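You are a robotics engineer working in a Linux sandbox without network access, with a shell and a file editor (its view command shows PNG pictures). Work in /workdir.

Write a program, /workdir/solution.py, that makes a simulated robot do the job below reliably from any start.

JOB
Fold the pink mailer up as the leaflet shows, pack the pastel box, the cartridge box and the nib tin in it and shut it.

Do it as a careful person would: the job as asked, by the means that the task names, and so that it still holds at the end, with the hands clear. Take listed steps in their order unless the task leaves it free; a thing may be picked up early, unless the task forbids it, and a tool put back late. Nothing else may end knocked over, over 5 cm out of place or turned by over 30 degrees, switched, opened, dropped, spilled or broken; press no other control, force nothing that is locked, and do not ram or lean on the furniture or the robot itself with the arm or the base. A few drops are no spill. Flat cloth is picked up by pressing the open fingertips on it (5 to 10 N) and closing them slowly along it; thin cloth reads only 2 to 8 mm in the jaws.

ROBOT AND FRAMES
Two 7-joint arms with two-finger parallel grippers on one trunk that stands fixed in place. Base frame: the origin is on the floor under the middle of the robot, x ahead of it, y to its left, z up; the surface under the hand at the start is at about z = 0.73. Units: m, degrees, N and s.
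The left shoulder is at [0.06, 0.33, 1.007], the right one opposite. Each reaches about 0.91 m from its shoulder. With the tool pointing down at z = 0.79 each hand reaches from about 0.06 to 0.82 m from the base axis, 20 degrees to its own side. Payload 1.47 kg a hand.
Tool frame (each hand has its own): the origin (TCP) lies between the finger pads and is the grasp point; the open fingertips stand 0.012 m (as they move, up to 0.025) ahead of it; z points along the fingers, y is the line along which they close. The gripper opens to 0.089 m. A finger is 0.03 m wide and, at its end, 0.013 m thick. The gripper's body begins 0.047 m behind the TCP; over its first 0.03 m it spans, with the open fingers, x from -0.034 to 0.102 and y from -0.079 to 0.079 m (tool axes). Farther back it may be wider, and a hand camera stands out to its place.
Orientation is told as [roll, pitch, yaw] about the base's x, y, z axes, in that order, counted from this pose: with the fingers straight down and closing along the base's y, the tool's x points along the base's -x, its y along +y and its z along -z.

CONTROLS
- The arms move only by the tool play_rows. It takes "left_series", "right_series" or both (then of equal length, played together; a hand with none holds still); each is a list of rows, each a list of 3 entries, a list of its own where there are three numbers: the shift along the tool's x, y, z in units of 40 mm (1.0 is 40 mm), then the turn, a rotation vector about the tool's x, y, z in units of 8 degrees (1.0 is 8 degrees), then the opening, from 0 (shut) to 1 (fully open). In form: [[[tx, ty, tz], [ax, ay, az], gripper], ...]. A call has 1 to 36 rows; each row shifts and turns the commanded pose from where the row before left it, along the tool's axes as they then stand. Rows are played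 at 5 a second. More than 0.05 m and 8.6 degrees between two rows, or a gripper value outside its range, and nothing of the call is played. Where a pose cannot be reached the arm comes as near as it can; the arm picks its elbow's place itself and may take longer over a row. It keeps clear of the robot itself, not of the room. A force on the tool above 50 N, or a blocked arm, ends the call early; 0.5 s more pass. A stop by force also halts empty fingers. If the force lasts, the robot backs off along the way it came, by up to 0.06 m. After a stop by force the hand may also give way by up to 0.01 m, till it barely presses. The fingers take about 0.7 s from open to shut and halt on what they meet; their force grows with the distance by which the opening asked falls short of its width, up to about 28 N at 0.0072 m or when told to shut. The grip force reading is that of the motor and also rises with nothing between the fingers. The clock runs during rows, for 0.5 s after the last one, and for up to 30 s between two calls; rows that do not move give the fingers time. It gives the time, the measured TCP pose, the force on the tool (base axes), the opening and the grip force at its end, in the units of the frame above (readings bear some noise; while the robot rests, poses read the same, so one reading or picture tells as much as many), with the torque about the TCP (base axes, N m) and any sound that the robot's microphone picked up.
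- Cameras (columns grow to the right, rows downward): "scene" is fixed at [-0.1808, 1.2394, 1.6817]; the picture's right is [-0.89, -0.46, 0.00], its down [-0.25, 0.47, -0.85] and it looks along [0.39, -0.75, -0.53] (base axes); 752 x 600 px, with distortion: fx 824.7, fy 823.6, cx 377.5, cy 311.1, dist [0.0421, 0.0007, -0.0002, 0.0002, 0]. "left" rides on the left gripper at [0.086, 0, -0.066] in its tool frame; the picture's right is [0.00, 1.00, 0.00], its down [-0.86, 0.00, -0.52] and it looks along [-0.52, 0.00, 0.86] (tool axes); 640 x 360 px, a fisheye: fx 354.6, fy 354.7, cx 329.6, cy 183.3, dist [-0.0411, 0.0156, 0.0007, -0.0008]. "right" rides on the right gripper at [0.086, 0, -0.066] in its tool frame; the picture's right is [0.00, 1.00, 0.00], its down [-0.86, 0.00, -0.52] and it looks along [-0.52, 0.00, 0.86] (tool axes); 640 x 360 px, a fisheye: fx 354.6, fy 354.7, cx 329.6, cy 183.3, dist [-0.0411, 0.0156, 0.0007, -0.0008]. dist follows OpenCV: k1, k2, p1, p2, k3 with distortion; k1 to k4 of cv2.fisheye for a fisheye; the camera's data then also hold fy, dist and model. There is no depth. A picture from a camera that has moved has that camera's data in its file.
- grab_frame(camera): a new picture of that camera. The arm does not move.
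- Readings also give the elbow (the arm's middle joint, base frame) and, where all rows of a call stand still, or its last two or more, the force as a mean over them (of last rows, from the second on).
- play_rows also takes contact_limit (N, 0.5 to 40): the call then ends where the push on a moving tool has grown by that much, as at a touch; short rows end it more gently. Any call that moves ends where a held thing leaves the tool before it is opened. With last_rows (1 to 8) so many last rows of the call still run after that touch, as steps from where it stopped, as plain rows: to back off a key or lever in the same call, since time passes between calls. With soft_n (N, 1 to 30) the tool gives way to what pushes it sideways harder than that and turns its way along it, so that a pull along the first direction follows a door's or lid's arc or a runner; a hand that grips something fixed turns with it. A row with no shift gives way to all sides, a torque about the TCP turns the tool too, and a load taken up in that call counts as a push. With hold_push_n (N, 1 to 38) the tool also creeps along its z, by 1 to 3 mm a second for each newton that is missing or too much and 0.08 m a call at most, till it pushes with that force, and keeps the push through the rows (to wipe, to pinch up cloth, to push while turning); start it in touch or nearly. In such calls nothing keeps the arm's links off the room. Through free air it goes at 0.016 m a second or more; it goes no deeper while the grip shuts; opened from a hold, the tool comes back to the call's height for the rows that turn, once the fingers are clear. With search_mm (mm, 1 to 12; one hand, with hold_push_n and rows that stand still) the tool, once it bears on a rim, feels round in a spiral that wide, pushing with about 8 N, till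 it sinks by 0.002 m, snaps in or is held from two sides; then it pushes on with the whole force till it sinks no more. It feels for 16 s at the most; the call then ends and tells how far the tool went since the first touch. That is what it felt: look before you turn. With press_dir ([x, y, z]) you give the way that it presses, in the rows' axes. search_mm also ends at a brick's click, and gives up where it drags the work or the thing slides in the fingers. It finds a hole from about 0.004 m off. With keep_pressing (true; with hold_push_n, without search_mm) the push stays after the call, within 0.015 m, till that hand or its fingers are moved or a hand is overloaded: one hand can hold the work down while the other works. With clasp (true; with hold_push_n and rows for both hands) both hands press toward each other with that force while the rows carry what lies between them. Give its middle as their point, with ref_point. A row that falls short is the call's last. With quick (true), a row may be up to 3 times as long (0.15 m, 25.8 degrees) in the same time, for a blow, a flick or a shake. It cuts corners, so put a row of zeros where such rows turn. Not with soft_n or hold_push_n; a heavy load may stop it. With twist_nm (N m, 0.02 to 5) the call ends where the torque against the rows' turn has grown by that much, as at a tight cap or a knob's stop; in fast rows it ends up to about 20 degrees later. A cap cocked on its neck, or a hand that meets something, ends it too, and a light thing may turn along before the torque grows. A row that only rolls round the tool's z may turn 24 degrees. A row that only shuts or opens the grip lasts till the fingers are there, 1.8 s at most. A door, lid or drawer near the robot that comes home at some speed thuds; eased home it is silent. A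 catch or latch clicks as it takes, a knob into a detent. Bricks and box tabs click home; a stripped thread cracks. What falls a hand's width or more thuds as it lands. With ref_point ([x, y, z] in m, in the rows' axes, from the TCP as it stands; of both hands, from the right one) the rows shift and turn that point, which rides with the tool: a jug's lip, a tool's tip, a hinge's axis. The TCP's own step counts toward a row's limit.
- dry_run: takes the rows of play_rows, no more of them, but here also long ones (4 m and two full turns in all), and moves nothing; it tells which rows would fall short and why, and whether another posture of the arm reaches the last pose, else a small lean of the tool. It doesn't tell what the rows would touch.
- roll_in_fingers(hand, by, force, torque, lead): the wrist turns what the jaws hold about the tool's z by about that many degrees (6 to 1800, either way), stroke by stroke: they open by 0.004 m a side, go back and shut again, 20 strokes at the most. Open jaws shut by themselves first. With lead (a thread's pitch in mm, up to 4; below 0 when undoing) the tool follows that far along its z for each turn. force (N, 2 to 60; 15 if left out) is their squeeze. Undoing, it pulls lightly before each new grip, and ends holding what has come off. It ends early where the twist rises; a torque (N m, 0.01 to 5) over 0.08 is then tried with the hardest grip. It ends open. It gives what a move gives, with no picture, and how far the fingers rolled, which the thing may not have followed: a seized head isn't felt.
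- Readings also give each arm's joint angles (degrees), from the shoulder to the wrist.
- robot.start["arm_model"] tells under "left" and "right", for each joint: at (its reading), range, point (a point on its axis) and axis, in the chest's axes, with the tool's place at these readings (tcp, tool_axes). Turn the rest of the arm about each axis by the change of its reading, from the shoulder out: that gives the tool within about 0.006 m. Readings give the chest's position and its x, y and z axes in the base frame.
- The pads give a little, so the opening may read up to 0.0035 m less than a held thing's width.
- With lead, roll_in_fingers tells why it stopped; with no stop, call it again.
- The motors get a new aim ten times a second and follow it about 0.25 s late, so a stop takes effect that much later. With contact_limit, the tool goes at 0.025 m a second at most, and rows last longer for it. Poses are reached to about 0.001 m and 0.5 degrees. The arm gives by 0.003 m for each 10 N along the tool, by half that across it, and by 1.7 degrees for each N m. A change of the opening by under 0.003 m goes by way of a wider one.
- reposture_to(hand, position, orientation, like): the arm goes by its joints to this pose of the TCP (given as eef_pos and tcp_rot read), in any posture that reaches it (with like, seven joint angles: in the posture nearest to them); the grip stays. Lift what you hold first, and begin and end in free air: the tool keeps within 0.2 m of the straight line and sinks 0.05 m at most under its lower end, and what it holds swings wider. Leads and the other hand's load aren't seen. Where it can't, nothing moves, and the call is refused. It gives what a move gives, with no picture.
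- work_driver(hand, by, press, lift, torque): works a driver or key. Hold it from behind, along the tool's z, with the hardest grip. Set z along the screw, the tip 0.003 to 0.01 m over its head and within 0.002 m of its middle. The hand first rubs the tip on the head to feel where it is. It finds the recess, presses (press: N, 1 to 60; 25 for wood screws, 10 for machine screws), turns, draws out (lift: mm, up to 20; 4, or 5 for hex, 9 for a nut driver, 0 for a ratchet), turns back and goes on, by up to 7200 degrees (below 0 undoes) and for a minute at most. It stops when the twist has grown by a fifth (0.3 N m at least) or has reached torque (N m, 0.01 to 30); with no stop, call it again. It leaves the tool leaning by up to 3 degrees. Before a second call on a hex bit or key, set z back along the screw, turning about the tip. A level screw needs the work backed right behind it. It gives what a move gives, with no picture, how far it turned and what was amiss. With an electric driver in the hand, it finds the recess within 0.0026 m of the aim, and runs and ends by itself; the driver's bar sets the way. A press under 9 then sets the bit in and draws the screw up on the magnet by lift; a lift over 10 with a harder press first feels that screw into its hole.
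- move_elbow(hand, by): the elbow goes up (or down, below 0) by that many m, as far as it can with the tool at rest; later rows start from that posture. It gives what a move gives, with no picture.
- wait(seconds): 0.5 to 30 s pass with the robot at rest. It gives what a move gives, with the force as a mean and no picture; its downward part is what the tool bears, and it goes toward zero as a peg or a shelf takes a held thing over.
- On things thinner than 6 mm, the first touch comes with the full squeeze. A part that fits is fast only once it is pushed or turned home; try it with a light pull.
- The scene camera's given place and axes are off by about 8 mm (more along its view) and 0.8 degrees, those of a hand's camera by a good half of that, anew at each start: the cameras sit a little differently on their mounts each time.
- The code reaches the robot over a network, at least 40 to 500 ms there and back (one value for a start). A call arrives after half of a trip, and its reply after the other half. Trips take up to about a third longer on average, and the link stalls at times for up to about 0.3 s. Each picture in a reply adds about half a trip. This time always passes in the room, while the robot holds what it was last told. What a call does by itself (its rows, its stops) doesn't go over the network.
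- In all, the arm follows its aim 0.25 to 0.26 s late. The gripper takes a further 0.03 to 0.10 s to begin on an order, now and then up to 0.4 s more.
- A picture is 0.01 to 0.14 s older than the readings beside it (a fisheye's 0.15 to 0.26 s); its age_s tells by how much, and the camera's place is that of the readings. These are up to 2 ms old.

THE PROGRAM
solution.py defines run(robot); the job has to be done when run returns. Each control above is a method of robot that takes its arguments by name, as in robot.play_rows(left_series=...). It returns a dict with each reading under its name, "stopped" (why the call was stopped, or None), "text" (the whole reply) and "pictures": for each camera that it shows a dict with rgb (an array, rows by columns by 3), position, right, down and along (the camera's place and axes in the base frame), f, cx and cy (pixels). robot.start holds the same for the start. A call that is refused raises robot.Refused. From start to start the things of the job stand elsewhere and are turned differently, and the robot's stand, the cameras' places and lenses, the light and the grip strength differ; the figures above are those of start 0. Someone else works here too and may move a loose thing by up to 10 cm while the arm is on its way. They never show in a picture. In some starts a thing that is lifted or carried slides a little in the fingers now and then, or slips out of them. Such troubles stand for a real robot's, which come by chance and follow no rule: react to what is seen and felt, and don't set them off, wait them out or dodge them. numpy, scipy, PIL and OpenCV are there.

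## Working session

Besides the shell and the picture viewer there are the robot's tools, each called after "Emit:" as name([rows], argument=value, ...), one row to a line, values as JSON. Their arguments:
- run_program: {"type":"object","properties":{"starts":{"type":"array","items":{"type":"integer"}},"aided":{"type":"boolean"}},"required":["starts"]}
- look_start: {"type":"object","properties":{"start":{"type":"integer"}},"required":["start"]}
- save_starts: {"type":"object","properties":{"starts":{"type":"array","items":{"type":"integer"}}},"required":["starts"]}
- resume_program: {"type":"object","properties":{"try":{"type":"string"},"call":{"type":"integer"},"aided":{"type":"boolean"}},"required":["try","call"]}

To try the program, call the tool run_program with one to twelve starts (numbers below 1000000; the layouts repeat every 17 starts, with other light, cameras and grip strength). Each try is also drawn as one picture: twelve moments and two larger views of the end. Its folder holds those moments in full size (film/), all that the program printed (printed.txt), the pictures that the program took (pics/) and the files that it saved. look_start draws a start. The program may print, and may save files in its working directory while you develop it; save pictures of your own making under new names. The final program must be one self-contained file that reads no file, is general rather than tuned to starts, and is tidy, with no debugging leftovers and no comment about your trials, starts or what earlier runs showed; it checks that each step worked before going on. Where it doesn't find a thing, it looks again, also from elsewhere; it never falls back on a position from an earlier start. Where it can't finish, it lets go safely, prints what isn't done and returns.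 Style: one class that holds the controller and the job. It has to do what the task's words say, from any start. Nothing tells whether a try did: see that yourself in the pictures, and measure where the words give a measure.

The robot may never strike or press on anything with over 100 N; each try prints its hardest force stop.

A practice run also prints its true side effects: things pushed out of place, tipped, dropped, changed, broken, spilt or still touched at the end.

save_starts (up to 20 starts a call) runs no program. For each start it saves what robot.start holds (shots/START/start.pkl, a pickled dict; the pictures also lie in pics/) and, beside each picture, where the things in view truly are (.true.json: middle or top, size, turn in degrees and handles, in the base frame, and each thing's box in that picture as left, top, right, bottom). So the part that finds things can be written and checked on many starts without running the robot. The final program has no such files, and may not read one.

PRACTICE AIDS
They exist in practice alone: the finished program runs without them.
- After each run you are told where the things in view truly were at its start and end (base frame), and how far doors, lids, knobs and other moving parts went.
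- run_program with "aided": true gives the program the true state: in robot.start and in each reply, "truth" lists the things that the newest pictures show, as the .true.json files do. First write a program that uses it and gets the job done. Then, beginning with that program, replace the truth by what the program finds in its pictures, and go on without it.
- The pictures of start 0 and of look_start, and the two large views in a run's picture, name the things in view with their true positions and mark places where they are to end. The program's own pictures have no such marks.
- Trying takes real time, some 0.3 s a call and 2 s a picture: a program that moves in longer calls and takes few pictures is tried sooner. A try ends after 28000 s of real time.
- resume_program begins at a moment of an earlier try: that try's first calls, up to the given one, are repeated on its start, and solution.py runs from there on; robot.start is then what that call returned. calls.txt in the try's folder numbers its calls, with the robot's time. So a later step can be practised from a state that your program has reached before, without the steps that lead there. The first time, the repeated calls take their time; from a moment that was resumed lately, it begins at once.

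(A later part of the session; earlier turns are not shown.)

```bash
cd /workdir; ls; wc -l job.py dev.py sim.py; sed -n 1,420p job.py
```

```text
__pycache__
aims
cam.py
core.py
dev.py
geo0.py
grip.py
job.py
job_v1.py
job_v2.py
job_v3.py
kin.py
lg.sh
lib.py
mont.py
off.py
pics
push.py
runs
rv.py
shots
sim.py
solution.py
st.py
start0
t0.py
t1.py
t2.py
t3.py
v
 1220 job.py
  101 dev.py
   72 sim.py
 1393 total
import re
from collections import namedtuple
from itertools import product

import cv2
import numpy as np
from scipy import ndimage
from scipy.optimize import minimize
from scipy.spatial.transform import Rotation

Pose = namedtuple('Pose', 'p R gap step', defaults=(25,))
Frame = namedtuple('Frame', 'origin axes')
Picture = namedtuple('Picture', 'hand lens camera tint kind blush')

HANDS = ('left', 'right')
OTHER = {'left': 'right', 'right': 'left'}
SIDE = {'left': -1, 'right': 1}
SHOULDER = {'left': np.array([60., 330., 0.]), 'right': np.array([60., -330., 0.])}
UP = np.array([0., 0., 1.])
TOOL_DOWN = np.diag([-1., 1., -1.])
OPEN = 88.8
CARD = 2.6

THINGS = {'pastel box': (78, 50, 18), 'cartridge box': (58, 40, 17), 'nib tin': (60, 36, 17)}

# The flat blank in mm: x to its right side, y toward its lid, from the middle of its floor.
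# Each panel has its parent and its outline, which runs anticlockwise and begins with the crease.
PANELS = {
    'floor': (None, [(-88, -49), (88, -49), (88, 49), (-88, 49)]),
    'front wall': ('floor', [(85, -49), (-85, -49), (-85, -104), (-10, -104), (-7, -97), (0, -94), (7, -97), (10, -104),
                             (85, -104)]),
    'back wall': ('floor', [(-85, 49), (85, 49), (85, 104), (-85, 104)]),
    'lid': ('back wall', [(-77.3, 104), (77.3, 104), (77.3, 198.5), (-77.3, 198.5)]),
    'tuck': ('lid', [(-73, 198.5), (73, 198.5), (73, 228), (70.5, 238), (63, 245.5), (53, 248), (-53, 248), (-63, 245.5),
                     (-70.5, 238), (-73, 228)]),
    'right front ear': ('front wall', [(85, -51.5), (85, -102), (106, -100.5), (130, -85), (130, -56), (126, -52)]),
    'right back ear': ('back wall', [(85, 102), (85, 51.5), (126, 52), (130, 56), (130, 85), (106, 100.5)]),
    'right outer wall': ('floor', [(88, 50), (88, -50), (143, -50), (143, 50)]),
    'right wall top': ('right outer wall', [(143, 46.5), (143, -46.5), (150, -46.5), (150, 46.5)]),
    'right inner wall': ('right wall top', [(150, 46.5), (150, -46.5), (203.5, -43), (203.5, -10), (205.5, -9), (205.5, 9),
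                                            (203.5, 10), (203.5, 43)]),
    'right wing': ('lid', [(77.3, 192), (77.3, 107), (92, 110), (107, 124), (123.5, 148), (123.5, 177)])}
PANELS.update({name.replace('right', 'left'):
               (parent.replace('right', 'left'), [(-x, y) for x, y in ring[1::-1] + ring[:1:-1]])
               for name, (parent, ring) in PANELS.items() if 'right' in name})
HALF_OUTLINE = [(85, -104), (85, -102), (106, -100.5), (130, -85), (130, -51), (143, -50), (150, -46.5), (203.5, -43),
                (203.5, 43), (150, 46.5), (143, 50), (130, 51), (130, 85), (106, 100.5), (85, 103), (77.3, 107),
                (92, 110), (107, 124), (123.5, 148), (123.5, 177), (77.3, 192), (73, 198.5), (73, 228), (67, 242),
                (53, 248)]
OUTLINE = np.array(HALF_OUTLINE + [(-x, y) for x, y in HALF_OUTLINE[::-1]])
# Where a finger can push the blank: x, y, the middle heading of the push and how far it may stray from that.
PINS = [(145, 57.3, 225, 45), (145, -57.3, 135, 45), (112, 108, 182, 42), (92.3, 198.8, 216, 36), (183, 51.5, 266, 10),
        (183, -51.5, 94, 10), (45, -110.8, 90, 10), (30, 254.8, 270, 10), (218.5, 28, 180, 10), (218.5, -28, 180, 10)]
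BALANCE = 49j
GYRATION = 122
CELL = 4
MAP_CORNER = 100 - 800j
MAP_SHAPE = (250, 400)
MAP = MAP_CORNER + CELL * (np.arange(MAP_SHAPE[0])[:, None] + 0.5 + 1j * (np.arange(MAP_SHAPE[1]) + 0.5))


def require(condition, trouble):
    if not condition:
        raise RuntimeError(trouble)


def vec(*values):
    return np.array(values, float)


def cos(angle):
    return np.cos(np.radians(angle))


def sin(angle):
    return np.sin(np.radians(angle))


def heading(angle):
    return vec(cos(angle), sin(angle), 0)


def azimuth(v):
    return np.degrees(np.arctan2(v[1], v[0]))


def wrap(angle):
    return (angle + 180) % 360 - 180


def flat(v):
    """A point or direction as a complex number in the table's plane."""
    return complex(v[0], v[1])


def turn(axis, angle):
    return Rotation.from_rotvec(np.asarray(axis, float) * angle, degrees=True).as_matrix()


def rotvec(R):
    return Rotation.from_matrix(R).as_rotvec(degrees=True)


def ahead(gap):
    """How far the fingertips stand ahead of the TCP at this opening."""
    return np.sqrt(55 ** 2 - (gap / 2 - 8.9) ** 2) - 29.85


def tip(pose):
    return pose.p + pose.R[:, 2] * ahead(pose.gap)


def shifted(pose, by, step=25):
    return Pose(pose.p + by, pose.R, pose.gap, step)


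def point(frame, *local):
    return frame.origin + frame.axes @ vec(*local)


def inner(frame, x, y, angle):
    """A frame that stands at (x, y) of another, turned by the angle."""
    return Frame(point(frame, x, y, 0), frame.axes @ turn(UP, angle))


def stance(frame, spot, camera, lean=(0, 0), gap=0, part=(0, 0), step=25):
    """The pose that puts a part of the fingertips (an offset from their middle) on a spot of the frame.

    camera is the heading of the camera's side, lean how far the wrist leans toward the frame's x and y.
    """
    side, up = frame.axes @ heading(camera), frame.axes[:, 2]
    tilt = turn(np.cross(up, frame.axes @ vec(*lean, 0)), 1)
    R = tilt @ np.stack([side, np.cross(side, up), -up], 1)
    return Pose(point(frame, *spot) - tilt @ frame.axes @ vec(*part, 0) - R[:, 2] * ahead(gap), R, gap, step)


def swung(pose, hinge, angle, step=25):
    """The pose carried round a crease: the frame's y axis, turning from its x toward its z."""
    spin, pivot = turn(np.cross(hinge.axes[:, 0], hinge.axes[:, 2]), angle), point(hinge, 0, 0, CARD / 2)
    return Pose(pivot + spin @ (pose.p - pivot), spin @ pose.R, pose.gap, step)


def on_flap(angle, length, depth):
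    """Where an upright finger's inner edge stands to hold a flap at this angle, reaching so deep past its end."""
    reach = (length * cos(angle), length * sin(angle) - depth) if angle < 90 else \
        ((length - depth) * cos(angle), (length - depth) * sin(angle))
    return reach[0] + CARD / 2 * sin(angle), 0, reach[1] + CARD / 2 * (1 - cos(angle))


def along_outline(corners, spacing):
    """Evenly spaced points round a polygon, as complex numbers."""
    ring = np.r_[corners, corners[:1]] @ (1, 1j)
    run = np.r_[0, np.cumsum(abs(np.diff(ring)))]
    return np.interp(np.arange(0, run[-1], spacing), run, ring)


def footprint(frame, outline, margin=0):
    """The cells of the map that an outline in this frame covers, or comes within the margin of."""
    cells = (flat(frame.origin) + flat(frame.axes[:, 0]) * (outline @ (1, 1j)) - MAP_CORNER) / CELL
    mask = cv2.fillPoly(np.zeros(MAP_SHAPE, np.uint8), [np.c_[cells.imag, cells.real].astype(np.int32)], 1)
    return distances(mask > 0) <= margin


def sample_map(chart, spots):
    cells = (np.asarray(spots) - MAP_CORNER) / CELL
    return chart[np.clip(cells.real.astype(int), 0, MAP_SHAPE[0] - 1), np.clip(cells.imag.astype(int), 0, MAP_SHAPE[1] - 1)]


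def distances(mask):
    return CELL * ndimage.distance_transform_edt(~mask)


def base_of(name):
    return vec((1, 1), (1, -1), (-1, -1), (-1, 1)) * THINGS[name][:2] / 2


def edge_marks(spacing):
    """Points along all panels' edges: each one's panel, its place and the edge's direction."""
    marks = []
    for number, (_, ring) in enumerate(PANELS.values()):
        for a, b in zip(ring, ring[1:] + ring[:1]):
            edge = vec(*b, 0) - vec(*a, 0)
            count = max(1, round(np.linalg.norm(edge) / spacing))
            marks += [(number, vec(*a, 0) + edge * (k + 0.5) / count, edge / np.linalg.norm(edge)) for k in range(count)]
    return [np.array(column) for column in zip(*marks)]


MARK_PANEL, MARK_PLACE, MARK_WAY = edge_marks(5)


def panel_frames(box, folds):
    """The origins and axes that carry the flat panels to their places, for these angles of the creases."""
    frames = {None: Frame(point(box, 0, 0, CARD / 2), box.axes)}
    for name, (parent, ring) in PANELS.items():
        start, crease = vec(*ring[0], 0), vec(*ring[1], 0) - vec(*ring[0], 0)
        frames[name] = frames[parent]
        if folds.get(name):
            spin = turn(crease / np.linalg.norm(crease), folds[name])
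            frames[name] = Frame(point(frames[parent], *(start - spin @ start)), frames[parent].axes @ spin)
    return Frame(*(np.array(column[1:]) for column in zip(*frames.values())))


def project(picture, mount, points):
    """The pixels of points in a hand's fisheye, whose mount is off by this shift and turn."""
    f, fy, cx, cy, dist = picture.lens
    seen = ((points - picture.camera.origin) @ picture.camera.axes - mount[:3]) @ turn(mount[3:], 1)
    radius = np.hypot(seen[..., 0], seen[..., 1]) + 1e-9
    angle = np.arctan2(radius, seen[..., 2])
    angle *= np.polyval([*dist[::-1], 1], np.minimum(angle, 1.4) ** 2)
    return seen[..., :2] * (angle / radius)[..., None] * (f, fy) + (cx, cy)


def mark_pixels(picture, mount, frames, ahead_by=0):
    """Where the edge marks show, each on the face turned to the camera, and which face that is."""
    facing = np.sign(((picture.camera.origin - frames.origin) * frames.axes[:, :, 2]).sum(1))[MARK_PANEL]
    places = MARK_PLACE + ahead_by * MARK_WAY + np.outer(facing, UP * CARD / 2)
    return project(picture, mount, frames.origin[MARK_PANEL] + np.einsum('nij,nj->ni', frames.axes[MARK_PANEL], places)), facing


def silhouette(picture, pixels):
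    mask = np.zeros(picture.kind.shape, np.uint8)
    for number in range(len(PANELS)):
        cv2.fillPoly(mask, [np.round(8 * pixels[MARK_PANEL == number]).astype(np.int32)], 1, shift=3)
    return mask


def sample(image, pixels, order=0):
    return ndimage.map_coordinates(image, [pixels[..., 1], pixels[..., 0]], order=order)


def match_edges(picture, mount, frames, reach):
    """Pairs marks on the mailer's silhouette with steps from pink to wood: gives the marks, normals and pixels."""
    pixels, facing = mark_pixels(picture, mount, frames)
    way = mark_pixels(picture, mount, frames, 1)[0] - pixels
    normals = way[:, ::-1] * (-1, 1) * (facing / np.linalg.norm(way, axis=1))[:, None]
    mask = silhouette(picture, pixels)
    marks = np.flatnonzero(sum(sample(mask, pixels + k * normals) for k in (2.5, 4, 6)) == 0)
    offsets = np.arange(-reach - 6, reach + 7)
    lines = pixels[marks, None] + offsets[:, None] * normals[marks, None]
    kind, blush = sample(picture.kind, lines), sample(picture.blush, lines, 1)
    slope = np.maximum(0, np.roll(blush, 1, 1) - np.roll(blush, -1, 1))
    step = (np.roll(kind, 3, 1) > 0) & (np.roll(kind, -5, 1) < 0) & (abs(offsets) <= reach)
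    merit = step * slope * (1 - 0.5 * (offsets / reach) ** 2)
    around = slope ** 2 * (abs(offsets - offsets[merit.argmax(1), None]) <= 2)
    found = merit.max(1, initial=0) > 0
    marks, shift = marks[found], around[found] @ offsets / around[found].sum(1)
    return marks, normals[marks], pixels[marks] + shift[:, None] * normals[marks]


def coloured(picture, name):
    """The pixels that have a thing's colour."""
    red, blue, light = np.moveaxis(picture.tint, -1, 0)
    return {'pastel box': (blue > 0.45) & (red < -0.26) & (light > -1.2),
            'cartridge box': (red > -0.33) & ((blue < -0.28) | (red < -0.11) & (blue < 0.2) & (light > 0.3)) & (red < 0.05),
            'nib tin': (red < -0.44) & (blue < 0.27) & (light > -1)}[name]


def pushes():
    """Each push of the blank: the finger's spot, its way in, the push's direction and the blank's turn per mm."""
    found = []
    for x, y, middle, spread in PINS:
        for angle in np.linspace(middle - spread, middle + spread, 2 * (spread // 10) + 1):
            push = np.array([complex(x, y), complex(cos(middle), sin(middle)), complex(cos(angle), sin(angle))])
            found += [push, -push.conj()]
    spot, inward, direction = np.array(found).T
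    return spot, inward, direction, ((spot - BALANCE).conj() * direction).imag / GYRATION ** 2


def pushed(middle, yaw, direction, curve, length):
    """Where a push leaves the blank's middle of balance, and its yaw in radians."""
    swing = curve * length
    return middle + direction * np.exp(1j * (yaw + swing / 2)) * length * np.sinc(swing / 2 / np.pi), yaw + swing


class MailerJob:
    def __init__(self, robot):
        self.robot = robot
        self.reply = robot.start
        self.aim = {hand: self.measured(hand) for hand in HANDS}
        self.table = Frame(vec(0, 0, 730), np.eye(3))
        self.wood = {}
        self.mount = {hand: np.zeros(6) for hand in HANDS}
        self.box = None
        self.folds = {}
        self.things = {}
        self.parked = set()
        self.busy = set()
        self.clicks = 0
        self.lid_lean = 6

    # Controller

    def measured(self, hand):
        R = Rotation.from_euler('xyz', self.reply[hand + '_tcp_rot'], degrees=True).as_matrix() @ TOOL_DOWN
        return Pose(1000 * vec(*self.reply[hand + '_eef_pos']), R, 1000 * self.reply[hand + '_finger_gap'])

    def force(self, hand):
        return vec(*self.reply.get(hand + '_mean force', self.reply[hand + '_contact_force']))

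    def route(self, hand, poses, swing=6):
        """One pose a row, from the present aim through the given poses."""
        path = [self.aim[hand]]
        for goal in poses:
            start = path[-1]
            spin = rotvec(start.R.T @ goal.R)
            rows = max(np.linalg.norm(goal.p - start.p) / goal.step, np.linalg.norm(spin) / swing)
            rows = max(1, int(np.ceil(rows - 1e-3)))
            path += [Pose(start.p + (goal.p - start.p) * k / rows, start.R @ turn(spin, k / rows), goal.gap, goal.step)
                     for k in range(1, rows + 1)]
        return path[1:]

    def rows(self, hand, path):
        return [[(a.R.T @ (b.p - a.p) / 40).tolist(), (rotvec(a.R.T @ b.R) / 8).tolist(),
                 float(np.clip(b.gap / OPEN, 0, 1))] for a, b in zip([self.aim[hand]] + path, path)]

    def send(self, hand, path, **options):
        """Plays the rows; gives why they ended early, if they did."""
        self.reply = self.robot.play_rows(**{hand + '_series': self.rows(hand, path)}, **options)
        stopped = self.reply['stopped']
        self.clicks += 'click' in self.reply['text']
        if stopped:
            self.aim[OTHER[hand]] = self.measured(OTHER[hand])._replace(gap=self.aim[OTHER[hand]].gap)
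        if stopped or 'short by' in self.reply['text']:
            self.aim[hand] = self.measured(hand)._replace(gap=path[-1].gap)
            return stopped or 'out of reach'
        self.aim[hand] = path[-1]
        return None

    def move(self, hand, *poses, swing=6, rest=0, **options):
        """Moves through the poses; gives None, or why the hand did not get there.

        Card that slides off a finger ends a call and slackens both hands, so then both take up their aims again.
        """
        path = self.route(hand, poses, swing)
        path += [path[-1]] * rest
        for _ in range(12):
            holding = self.aim[OTHER[hand]]
            trouble = self.send(hand, path[:36], **options)
            row = re.search(r'row (\d+).*left the tool', self.reply['text'])
            if row:
                self.send(OTHER[hand], self.route(OTHER[hand], [holding._replace(step=5)]))
                path = self.route(hand, path[min(int(row[1]), len(path)) - 1:], swing)
            elif trouble or len(path) <= 36:
                return trouble
            else:
                path = path[36:]
        return 'stopped again and again'

    def home(self, hand, pose):
        """Goes to a pose in free air by the joints, in the arm's natural posture."""
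        outward = azimuth(pose.p - SHOULDER[hand])
        like = [SIDE[hand] * outward, 10, 0, 120, 0, 50, -SIDE[hand] * wrap(azimuth(pose.R[:, 0]) - outward)]
        angles = Rotation.from_matrix(pose.R @ TOOL_DOWN).as_euler('xyz', degrees=True)
        self.reply = self.robot.reposture_to(hand=hand, position=(pose.p / 1000).tolist(),
                                             orientation=angles.tolist(), like=like)
        self.aim[hand] = pose._replace(gap=self.aim[hand].gap)

    def upright(self, pose, height):
        axis = np.cross(pose.R[:, 2], -UP)
        R = turn(axis / max(np.linalg.norm(axis), 1e-9), np.degrees(np.arccos(min(1, -pose.R[2, 2])))) @ pose.R
        spot = tip(pose)
        spot[2] = max(spot[2], self.table.origin[2] + height)
        return Pose(spot + UP * ahead(pose.gap), R, pose.gap, 50)

    def fly(self, hand, goal, height, later=0, rest=0):
        """Rises to the height, turns the way that the wrist allows, crosses over and eases down to the goal."""
        a, b = self.upright(self.aim[hand], height), self.upright(goal, height)
        out_a, out_b = azimuth(a.p - SHOULDER[hand]), azimuth(b.p - SHOULDER[hand])
        twist = -SIDE[hand] * self.reply[hand + '_joint angles'][6]
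        twist += wrap(azimuth(a.R[:, 0]) - out_a - twist)
        spin = wrap(azimuth(b.R[:, 0]) + later - out_b) - later - twist + wrap(out_b - out_a)
        rows = int(max(1, np.ceil(abs(spin) / 22), np.ceil(np.linalg.norm(b.p - a.p) / 50)))
        across = [Pose(a.p + (b.p - a.p) * k / rows, turn(UP, spin * k / rows) @ a.R, goal.gap, 50)
                  for k in range(1, rows + 1)]
        drop = tip(b)[2] - tip(goal)[2]
        down = [shifted(goal, UP * rise, 45) for rise in (drop, 70, 40, 20, 7, 0) if rise <= drop + 1e-6]
        return self.move(hand, a, a, *across, *down, swing=22.5, rest=rest, quick=True)

    def land(self, hand, pose, sink):
        """The poses that set the fingers down gently and push them in by sink, without a sideways thrust."""
        back = heading(azimuth(SHOULDER[hand] - pose.p))
        return [shifted(pose, 5 * UP, 8), shifted(pose, -2 * UP, 2), shifted(pose, (0.3 * back - UP) * sink, 2.5)]

    def hold(self, hand, pose, height, push=28):
        """Pins the card to the table with the shut fingers."""
        self.busy.add(hand)
        self.fly(hand, shifted(pose, -100 * pose.R[:, 2]), height)
        self.move(hand, shifted(pose, -20 * pose.R[:, 2], 20), *self.land(hand, pose, 5), rest=1)
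        for _ in range(2):
            felt = self.force(hand)
            more = vec(felt[0] / 4, felt[1] / 4, (felt[2] - push) / 3)
            self.move(hand, shifted(self.aim[hand], np.clip(more, -6, 6), 2.5), rest=1)

    def dwell(self, seconds):
        """A crease takes its set only if it is held for a while."""
        self.reply = self.robot.wait(seconds=seconds)

    def press(self, hand, toward, newtons, give=0.4, most=12):
        """Moves on toward something till it pushes back with this force; tells whether it does."""
        for _ in range(6):
            missing = newtons + self.force(hand) @ toward
            if abs(missing) < max(1, 0.2 * newtons):
                return True
            more = np.clip(missing * give, -3, min(3, most))
            most -= more
            if abs(more) < 0.2 or self.move(hand, shifted(self.aim[hand], toward * more, 1.5), rest=2):
                break
        return False

    # Seeing

    def picture(self, hand):
        return self.develop(hand, self.robot.grab_frame(camera=hand)['pictures'][hand])

    def develop(self, hand, shot):
        """Tells each pixel's tint against the table's wood, and whether it is pink (1), wood (-1) or neither."""
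        rgb = shot['rgb'].astype(np.float32) + 4
        red, green, blue = np.moveaxis(np.log(cv2.GaussianBlur(rgb, (0, 0), 0.8)), -1, 0)
        tint = np.dstack([red - green, blue - green, green])
        if hand not in self.wood:
```

```bash
cd /workdir; sed -n 420,820p job.py
```

```text
        if hand not in self.wood:
            self.wood[hand] = np.median(tint[(red - blue > 0.35) & (green - blue > 0.12) & (red - green > 0.08)], 0)
        tint -= self.wood[hand]
        lit = tint[..., 2] > -1.1
        pink = lit & (abs(tint[..., 0] - 0.15) < 0.25) & (abs(tint[..., 1] - 0.39) < 0.19)
        wood = lit & (abs(tint[..., 0] - 0.03) < 0.14) & (abs(tint[..., 1]) < 0.18)
        camera = Frame(1000 * vec(*shot['position']), np.c_[shot['right'], shot['down'], shot['along']])
        return Picture(hand, [shot[key] for key in ('f', 'fy', 'cx', 'cy', 'dist')], camera, tint,
                       pink.astype(np.int8) - wood, rgb[..., 2] - rgb[..., 1] * np.exp(self.wood[hand][1]))

    def from_above(self, picture, image, height=0):
        """An image of the picture's size, laid out on the map of the table."""
        spots = np.dstack([MAP.real, MAP.imag, np.full(MAP_SHAPE, self.table.origin[2] + height)])
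        return sample(image, project(picture, self.mount[picture.hand], spots))

    def agreement(self, pictures, box, folds):
        """How many more pink pixels than wood pixels the mailer would cover."""
        frames = panel_frames(box, folds)
        return sum(int(p.kind[silhouette(p, mark_pixels(p, self.mount[p.hand], frames)[0]) > 0].sum()) for p in pictures)

    def search(self, pictures, guesses):
        """The mailer's rough place: the best that a climb from any of the guesses (x, y, yaw) leads to."""
        def climb(guess, rounds):
            return minimize(lambda place: -self.agreement(pictures, inner(self.table, *place), self.folds), guess,
                            method='Nelder-Mead', options={'maxfev': rounds, 'xatol': 1, 'fatol': 50, 'initial_simplex':
                                                           guess + np.r_[np.zeros((1, 3)), np.diag([30, 30, 12])]})
        best = min((climb(vec(*guess), 45) for guess in guesses), key=lambda result: result.fun)
        return inner(self.table, *climb(best.x, 120).x)

    def fit(self, sittings, slack=None, calibrate=False):
        """Fits the mailer's edges to pictures; gives the share of found edges that agree, and its place's doubt in mm.

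        Each sitting is a rough place and the pictures taken of it there; the last one tells where it is now.
        slack holds how many degrees each crease may be off. With calibrate, the cameras' mounts are fitted too.
        """
        slack = slack or {}
        places = [(*box.origin[:2], azimuth(box.axes[:, 0])) for box, _ in sittings]
        state = np.r_[self.mount['left'], self.mount['right'], [self.folds.get(name, 0) for name in slack], np.ravel(places)]
        expected = np.r_[np.zeros(12), state[12:]]
        spread = np.r_[([4] * 3 + [0.45] * 3) * 2, list(slack.values()), [15, 15, 6] * len(places)]
        free = np.arange(0 if calibrate else 12, len(state))

        def views(state):
            folds = {**self.folds, **dict(zip(slack, state[12:]))}
            for place, (_, pictures) in zip(state[12 + len(slack):].reshape(-1, 3), sittings):
                frames = panel_frames(inner(self.table, *place), folds)
                yield from ((p, state[:12].reshape(2, 6)[HANDS.index(p.hand)], frames) for p in pictures)

        def misses(state):
            return np.concatenate([((mark_pixels(*view)[0][marks] - pixels) * normals).sum(1)
                                   for view, (marks, normals, pixels) in zip(views(state), matches)])
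        for reach in (18, 14, 10, 7, 5, 4, 4):
            matches = [match_edges(*view, reach) for view in views(state)]
            miss = misses(state)
            slopes = np.stack([misses(state + 0.1 * (np.arange(len(state)) == k)) - miss for k in free], 1) / 0.1
            step = np.zeros(len(free))
            for _ in range(4):
                weight = 1 / (1 + ((miss + slopes @ step) * 5 / reach) ** 2)
                doubt = np.linalg.inv((slopes.T * weight) @ slopes + np.diag(spread[free] ** -2.))
                step = -doubt @ ((slopes.T * weight) @ miss + ((state - expected) / spread ** 2)[free])
            state[free] += step
        self.mount = dict(zip(HANDS, state[:12].reshape(2, 6)))
        self.folds.update(zip(slack, state[12:]))
        self.box = inner(self.table, *state[-3:])
        self.debug = state, matches, misses(state), np.sqrt(np.diag(doubt))
        matches = [match_edges(*view, 14) for view in views(state)]
        miss = misses(state)
        return (abs(miss) < 2).sum() / (len(miss) + 1), np.sqrt(np.diag(doubt)[-3:] @ (1, 1, 2))

    def find_thing(self, pictures, name):
        """A thing's frame on the table, from the coloured patch that is most like its silhouette; None if none is."""
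        size = vec(*THINGS[name])
        corners = np.array([(x, y, z) for x, y in base_of(name) for z in (0, size[2])])
        best = 0.75, None
        for picture in pictures:
            mask = cv2.morphologyEx(coloured(picture, name).astype(np.uint8), cv2.MORPH_CLOSE, np.ones((5, 5), np.uint8))
            count, labels = cv2.connectedComponents(mask)
            spread = self.from_above(picture, labels, size[2])
            for label in np.flatnonzero(abs(np.bincount(spread.ravel()) * CELL ** 2 / size[0] / size[1] - 1.35) < 0.7):
                hull = cv2.convexHull(np.argwhere(labels == label)[:, ::-1].astype(np.float32))
                middle = MAP[spread == label].mean()

                def unlikeness(place):
                    frame = inner(self.table, *place)
                    pixels = project(picture, self.mount[picture.hand], frame.origin + corners @ frame.axes.T)
                    outline = cv2.convexHull(pixels.astype(np.float32))
                    shared = cv2.intersectConvexConvex(hull, outline)[0]
                    return -shared / (cv2.contourArea(hull) + cv2.contourArea(outline) - shared)
                guess = min((vec(middle.real, middle.imag, yaw) for yaw in range(0, 180, 10)), key=unlikeness)
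                result = minimize(unlikeness, guess, method='Nelder-Mead', options={
                    'xatol': 0.1, 'initial_simplex': guess + np.r_[np.zeros((1, 3)), np.diag([4, 4, 6])]})
                if -result.fun > best[0]:
                    best = -result.fun, inner(self.table, *result.x)
        self.debug = best[0]
        return best[1]

    def snap(self, hand, pose, height):
        """Takes a picture from this pose, with the fingers open and the hand at rest."""
        self.fly(hand, pose._replace(gap=OPEN), height, rest=2)
        return self.picture(hand)

    def circle(self, middle, height):
        """Three pairs of pictures of the table round a spot, each pair with the hands turned another way."""
        pairs = []
        for along, camera in ((-170, 180), (0, 90), (70, 0)):
            for hand in HANDS:
                spot = (np.clip(middle.real + along, 310, 570), middle.imag - 175 * SIDE[hand], height)
                self.fly(hand, stance(self.table, spot, -SIDE[hand] * camera, gap=OPEN), height, rest=2)
            pairs.append([self.picture(hand) for hand in HANDS])
        return pairs

    def find_blank(self, pictures):
        """The flat blank's rough place, wherever it lies."""
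        labels, count = ndimage.label(sum(self.from_above(p, p.kind) for p in pictures) > 0)
        require(count, 'the mailer is not to be seen')
        middle = MAP[labels == 1 + np.bincount(labels.ravel())[1:].argmax()].mean()
        origins = {yaw: middle - BALANCE * flat(heading(yaw)) for yaw in range(0, 360, 45)}
        return self.search(pictures, [(origin.real, origin.imag, yaw) for yaw, origin in origins.items()])

    def calibrate(self, middle, height):
        """Finds the flat blank, and by it how the cameras truly sit on the hands; gives the pictures."""
        for _ in range(3):
            pairs = self.circle(middle, height)
            guess = self.find_blank(pairs[0] + pairs[1])
            sittings = [(self.search(pair, [(*guess.origin[:2], azimuth(guess.axes[:, 0]))]), pair) for pair in pairs]
            share, doubt = self.fit(sittings, calibrate=True)
            if share > 0.8 and doubt < 2:
                return sum(pairs, [])
            self.mount = {hand: np.zeros(6) for hand in HANDS}
            middle, height = (middle + flat(guess.origin)) / 2, 300
        raise RuntimeError('the flat mailer was not found')

    def bare_table(self, pictures, height):
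        """The cells of the map where most pictures show wood or the blank at this height."""
        blank, votes = footprint(self.box, OUTLINE, 40), 0
        for picture in pictures:
            dark = ndimage.label(picture.tint[..., 2] < -0.8)[0]
            fingers = ndimage.binary_dilation(np.isin(dark, dark[-1][dark[-1] > 0]), iterations=4)
            kind = self.from_above(picture, picture.kind, height)
            votes += self.from_above(picture, ~fingers, height) * np.where((kind < 0) | (kind > 0) & blank, 1, -1)
        return votes > 0

    def survey(self):
        """Finds the blank and the things, the table's front edge and all that stands in the way on it."""
        pictures = self.calibrate(500 - 65j, 300)
        for name in THINGS:
            self.things[name] = self.find_thing(pictures, name) or self.seek(name)
        table = ndimage.binary_opening(self.bare_table(pictures, 0), np.ones((4, 4)))
        self.edge = np.median(MAP.real[table.argmax(0), 0][abs(MAP.imag[0] + 65) < 300]) - CELL / 2
        free = self.bare_table(pictures, 8) | (MAP.real < self.edge + 24) | footprint(self.box, OUTLINE)
        for name, frame in self.things.items():
            free |= footprint(frame, base_of(name), 16)
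        self.blocked = ndimage.binary_opening(~free, np.ones((3, 3)))

    def seek(self, name, near=None):
        """Looks for a thing near where it was, and then all over the table."""
        spots = [] if near is None else [('left', near)]
        spots += [(hand, complex(x, -y * SIDE[hand])) for hand in HANDS for y in (100, 340) for x in (400, 620)]
        for hand, spot in spots:
            if hand in self.busy:
                continue
            frame = self.find_thing([self.overlook(hand, spot)], name)
            if frame:
                return frame
        raise RuntimeError(f'the {name} was not found')

    def overlook(self, hand, spot, height=280):
        """A picture of the table round a spot, from high on the hand's own side."""
        reach = spot - 90j * SIDE[hand] - flat(SHOULDER[hand])
        spot = flat(SHOULDER[hand]) + reach * np.clip(abs(reach), 300, 590) / abs(reach)
        self.make_way(OTHER[hand])
        return self.snap(hand, stance(self.table, (spot.real, spot.imag, height), -90 * SIDE[hand]), height)

    def make_way(self, hand):
        """Takes an idle hand far to its own side."""
        rest = stance(self.table, (400, -430 * SIDE[hand], 280), -90 * SIDE[hand], gap=OPEN)
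        if hand not in self.busy and np.linalg.norm(self.aim[hand].p - rest.p) > 20:
            self.fly(hand, rest, 280)

    def locate(self, hand, creases=(), y=-70):
        """Looks at the mailer from beside it: measures these creases and corrects its place."""
        for lift in (0, 60, 110):
            pose = stance(self.half(hand), (140 + lift / 3, y, 185 + lift), y / 2)
            pictures = [self.snap(hand, pose, 110)]
            guess = self.box
            for name in creases:
                self.folds[name] = max(range(0, 121, 5), key=lambda angle: self.agreement(
                    pictures, guess, {**self.folds, name: angle}))
            if lift:
                guess = self.search(pictures, [(*guess.origin[:2], azimuth(guess.axes[:, 0]))])
            share, doubt = self.fit([(guess, pictures)], {name: 8 for name in self.folds})
            if share > 0.7 and doubt < 2.5:
                return
            self.box = guess
        raise RuntimeError('the mailer was lost from sight')

    # Carrying the things

    def grip_pose(self, frame, size, grip, gap, rise=0, step=25):
        """The jaws across a thing's upper part; grip is their place along it and their lean along and across it."""
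        along, lean, roll = grip
        height = max(size[2] - 8, 3 + 15 * sin(abs(lean)) + (size[1] / 2 + 20) * sin(abs(roll)))
        return stance(frame, (along, 0, height + rise), 0, (lean, roll), gap, step=step)

    def strain(self, hand, pose):
        """By how much a pose at the table overtaxes the arm or crowds the room, roughly in mm."""
        wrist = flat(tip(pose) - 295 * pose.R[:, 2] - SHOULDER[hand])
        twist = wrap(azimuth(pose.R[:, 0]) - np.angle(wrist, True))
        lens = flat(pose.p + pose.R @ (100, 0, -70))
        crowded = 40 - self.clearance(np.array(lens)) if lens.real > pose.p[0] + 30 else 0
        return sum(max(0, excess) for excess in (abs(wrist) - 685, 270 - abs(wrist), 2 * (abs(twist) - 150), crowded))

    def reckon_room(self, without=None):
        blocked = self.blocked.copy()
        for name, frame in self.things.items():
            if name != without:
                blocked |= footprint(frame, base_of(name))
        self.room = distances(blocked)

    def parking(self, name, hand):
        """How well each cell of the map suits for a thing to wait in while the mailer is folded: 0 at best."""
        self.reckon_room(name)
        margins = [self.clearance(MAP + 30) - 46, self.clearance(MAP - 30) - 46, self.room - 60, MAP.real - self.edge - 80,
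                   distances(footprint(self.box, OUTLINE)) - 70, sample_map(distances(self.blocked), MAP - 100j) - 30]
        for arm in {'left', hand}:
            reach = abs(MAP - 40j - flat(SHOULDER[arm]))
            margins += [685 - reach, reach - 320]
        apart = np.minimum(abs(MAP - self.site), abs(MAP - self.bench)) - 295
        return np.minimum(0, np.min(margins, 0)) + np.minimum(0, apart) * (1 if hand == 'left' else 0.02)

    def packing_grip(self, name):
        """The thing's frame, turned the better way for the grip by which it is packed, that grip and its strain."""
        size = THINGS[name]
        grip = size[0] / 2 - 20, 12, 0
        return min(((frame, grip, self.strain('left', self.grip_pose(frame, size, grip, OPEN)))
                    for frame in (inner(self.things[name], 0, 0, flip) for flip in (0, 180))), key=lambda option: option[2])

    def plan_parking(self, name):
        """The hand, the frames from and to, and the grip that move a thing out of the way with the least strain."""
        size, options = THINGS[name], []
        for hand in HANDS:
            merit = self.parking(name, hand) - 0.01 * abs(MAP - flat(self.things[name].origin))
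            spot = MAP.ravel()[merit.argmax()]
            for flip, yaw, lean, roll in product((0, 180), (-90, 90), (0, 12, -12, 22, -22, 30, -30), (0, 8, -8)):
                ends = inner(self.things[name], 0, 0, flip), inner(self.table, spot.real, spot.imag, yaw)
                cost = sum(self.strain(hand, self.grip_pose(end, size, (0, lean, roll), OPEN)) for end in ends)
                options.append((cost + 0.3 * abs(lean) + 2 * abs(roll) + 50 * (hand == 'right'), hand, *ends, (0, lean, roll)))
        return min(options, key=lambda option: option[0])[1:]

    def pick(self, hand, name, frame, grip, height):
        """Looks at a thing from close above and grips it; tells whether it is in the fingers."""
        size = THINGS[name]
        above = self.grip_pose(frame, size, (grip[0], 0, 0), OPEN, 105)
        if self.strain(hand, above) > 0:
            above = self.grip_pose(frame, size, grip, OPEN, 105)
        seen = self.find_thing([self.snap(hand, above, height)], name)
        self.things[name] = seen or self.seek(name, flat(frame.origin))
        twist = wrap(2 * (azimuth(self.things[name].axes[:, 0]) - azimuth(frame.axes[:, 0]))) / 2
        if not seen or np.linalg.norm(seen.origin - frame.origin) > 20 or abs(twist) > 15:
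            return False
        frame = Frame(seen.origin, frame.axes @ turn(UP, twist))
        self.move(hand, self.grip_pose(frame, size, grip, size[1] + 22, 60), self.grip_pose(frame, size, grip, size[1] + 22, 20))
        if not self.move(hand, self.grip_pose(frame, size, grip, size[1] + 22, step=5), contact_limit=8):
            self.move(hand, *(self.grip_pose(frame, size, grip, size[1] + slack) for slack in (8, -12)), rest=3)
            self.move(hand, shifted(self.aim[hand], 8 * UP, 8), shifted(self.aim[hand], 40 * UP, 16))
            if self.holds(hand, name):
                return True
        self.move(hand, shifted(self.aim[hand]._replace(gap=size[1] + 22), 60 * UP, 15))
        return False

    def holds(self, hand, name):
        return abs(self.measured(hand).gap - THINGS[name][1]) < 6

    def set_down(self, hand, frame, size, grip, rise):
        loose = self.grip_pose(frame, size, grip, size[1] + 7, rise)
        self.move(hand, self.grip_pose(frame, size, grip, size[1] - 12, rise + 6, 12), loose._replace(gap=size[1] - 12, step=3),
                  loose, loose, loose, shifted(loose, 16 * UP, 8))

    def clear_site(self):
        """Moves each thing that lies in the way, or lies badly for packing, to where it can wait."""
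        for _ in range(12):
            astray = [name for name, frame in self.things.items()
                      if name not in self.parked and (sample_map(self.parking(name, 'left'), flat(frame.origin)) < -8
                                                      or self.packing_grip(name)[2] > 10)]
            if not astray:
                return
            self.park(max(astray, key=lambda name: self.things[name].origin[0]))
        raise RuntimeError('the things could not be cleared out of the way')

    def park(self, name):
        hand, start, goal, grip = self.plan_parking(name)
        size = THINGS[name]
        self.make_way(OTHER[hand])
        if self.pick(hand, name, start, grip, 120):
            self.fly(hand, self.grip_pose(goal, size, grip, size[1] - 12, 20), 90)
            self.set_down(hand, goal, size, grip, 0.5 + abs(grip[2]) / 3)
            seen = self.find_thing([self.snap(hand, self.grip_pose(goal, size, (0, 0, 0), OPEN, 110), 0)], name)
            self.things[name] = seen or self.seek(name, (flat(start.origin) + flat(goal.origin)) / 2)
            if hand == 'left' and np.linalg.norm(self.things[name].origin - goal.origin) < 15:
                self.parked.add(name)

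    def stow(self, hand, size, grip, first, last):
        """Lowers the held thing into the mailer where the jaws have room, and slides it on to its place."""
        def place(x, y):
            return Frame(point(self.box, x, y, CARD), self.box.axes @ turn(UP, -90))

        def held(x, y, rise):
            return self.grip_pose(place(x, y), size, grip, size[1] - 12, rise, 20)

        def finger(x, back, depth, step=4):
            spot = (x - np.sign(last) * (size[1] / 2 + back), -22, CARD + size[2] - depth)
            return stance(self.box, spot, -90, (0, -12), 0, (0, -15), step)
        entry, depth = size[0] / 2 - 48, size[0] / 2 - 36
        self.fly(hand, held(-235, -30, 75), 90)
        self.move(hand, held(-140, -44, 75), held(first, -44, 75), held(first, entry, 70), held(first, entry, 30), held(first, depth, 20))
        self.set_down(hand, place(first, depth), size, grip, 0.5 if first != last else 13.5)
        if first != last:
            self.move(hand, *[finger(first, 10, -6, 15)] * 2, finger(first, 10, 3), finger(first, 3, 3), finger(first, 6, 3),
                      finger(first, 6, 9), finger(last, 12.2, 9, 6), rest=1)
            self.move(hand, finger(last, 16, 9), finger(last, 16, -8, 8))
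        gap = self.aim[hand].gap
        self.move(hand, *(stance(self.box, spot, -90, (0, -12), gap) for spot in ((0, -25, 45), (0, -35, 80), (0, -80, 110))))

    # Placing the blank

    def choose_site(self):
        """The front wall is to overhang the table's edge; the side flaps need finger room there and farther in."""
        self.room = distances(self.blocked)
        near, far = self.edge + 80, max(480, self.edge + 80)
        rim = -1j * along_outline(OUTLINE, 16)
        swept = np.concatenate([near + rim] + [x + rim[rim.real < 105] for x in np.linspace(near, far, 4)])
        y = max(range(-260, 160, 4), key=lambda y: min(46, self.clearance(swept + 1j * y).min()) - 0.02 * abs(y + 25))
        self.site, self.bench = complex(near + BALANCE.imag, y), complex(far, y)

    def place_blank(self):
        """Pushes the blank to the site, with a look after each push."""
        for _ in range(24):
            self.reckon_room()
            if self.misplacement(*self.balance()) < 14:
                return
            push = self.plan_push()
            require(push, 'no push brings the blank to the front of the table')
            self.make_way(OTHER[push[0]])
            self.push_blank(*push)
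            self.track_blank()
        raise RuntimeError('the blank did not come to the front of the table')

    def track_blank(self):
        middle = self.balance()[0]
        hand = min(HANDS, key=lambda hand: abs(middle - flat(SHOULDER[hand])))
        pictures = [self.overlook(hand, middle)]
        share, doubt = self.fit([(self.search(pictures, [(*self.box.origin[:2], azimuth(self.box.axes[:, 0]))]), pictures)])
        if share < 0.8 or doubt > 2:
            self.calibrate(500 - 65j, 300)

    def clearance(self, spots):
        """How far spots of the table (complex numbers) are from things that must not be touched."""
        return sample_map(self.room, spots)

    def misplacement(self, middle, yaw):
        return np.hypot(abs(middle - self.site), 200 * np.angle(np.exp(1j * (yaw + np.pi / 2))))

    def balance(self):
        return complex(*point(self.box, 0, BALANCE.imag, 0)[:2]), np.radians(azimuth(self.box.axes[:, 0]))

    def plan_push(self):
        """The first push (hand, number, length) of a short series that brings the blank to the work site."""
        spot, inward, direction, curve = (v[None, :, None] for v in pushes())
        lengths = vec(0, 8, 16, 28, 44, 62, 82, 104, 128, 154, 182)
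        rim = along_outline(OUTLINE, 24) - BALANCE
        middle, yaw = (np.array([v]) for v in self.balance())
        first, best = None, (np.inf, None)
        for depth in range(1, 8):
            middles, yaws = pushed(middle[:, None, None], yaw[:, None, None], direction, curve, lengths)
            spin = np.exp(1j * yaws)
            finger = middles + spin * (spot - BALANCE - 14 * inward * (lengths == 0))
            room = self.clearance(middles[..., None] + spin[..., None] * rim).min(-1)
            free = (room >= np.minimum(room[..., :1], 14)) & (middles.real > self.edge + 70)
            free &= (self.clearance(finger) > 30) & (finger.real > max(self.edge, 240))
            reach = [abs(finger - complex(*SHOULDER[hand][:2])) for hand in HANDS]
            able = [np.logical_and.accumulate(free & (r > 240) & (r < 700), -1) for r in reach]
            cost = np.where((able[0] | able[1]) & (lengths > 0), self.misplacement(middles, yaws), np.inf).ravel()
            order = np.argsort(cost)[:np.isfinite(cost).sum()]
            if not len(order):
                break
            middles, yaws = middles.ravel()[order], yaws.ravel()[order]
            grain = max(6, min(30, cost[order[0]] / 4))
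            cells = np.round(np.c_[middles.real, middles.imag, 150 * yaws] / grain)
            keep = np.sort(np.unique(cells, axis=0, return_index=True)[1])[:70]
            parent, number, length = np.unravel_index(order[keep], finger.shape)
            if first is None:
                left = able[0] & (~able[1] | (reach[0] < reach[1]))
                first = np.c_[~left[parent, number, length], number, lengths[length]]
            else:
                first = first[parent]
            middle, yaw = middles[keep], yaws[keep]
            score = max(cost[order[0]], 8) + 6 * depth
            if score < best[0]:
                best = score, first[0]
            if cost[order[0]] < 12:
                break
```

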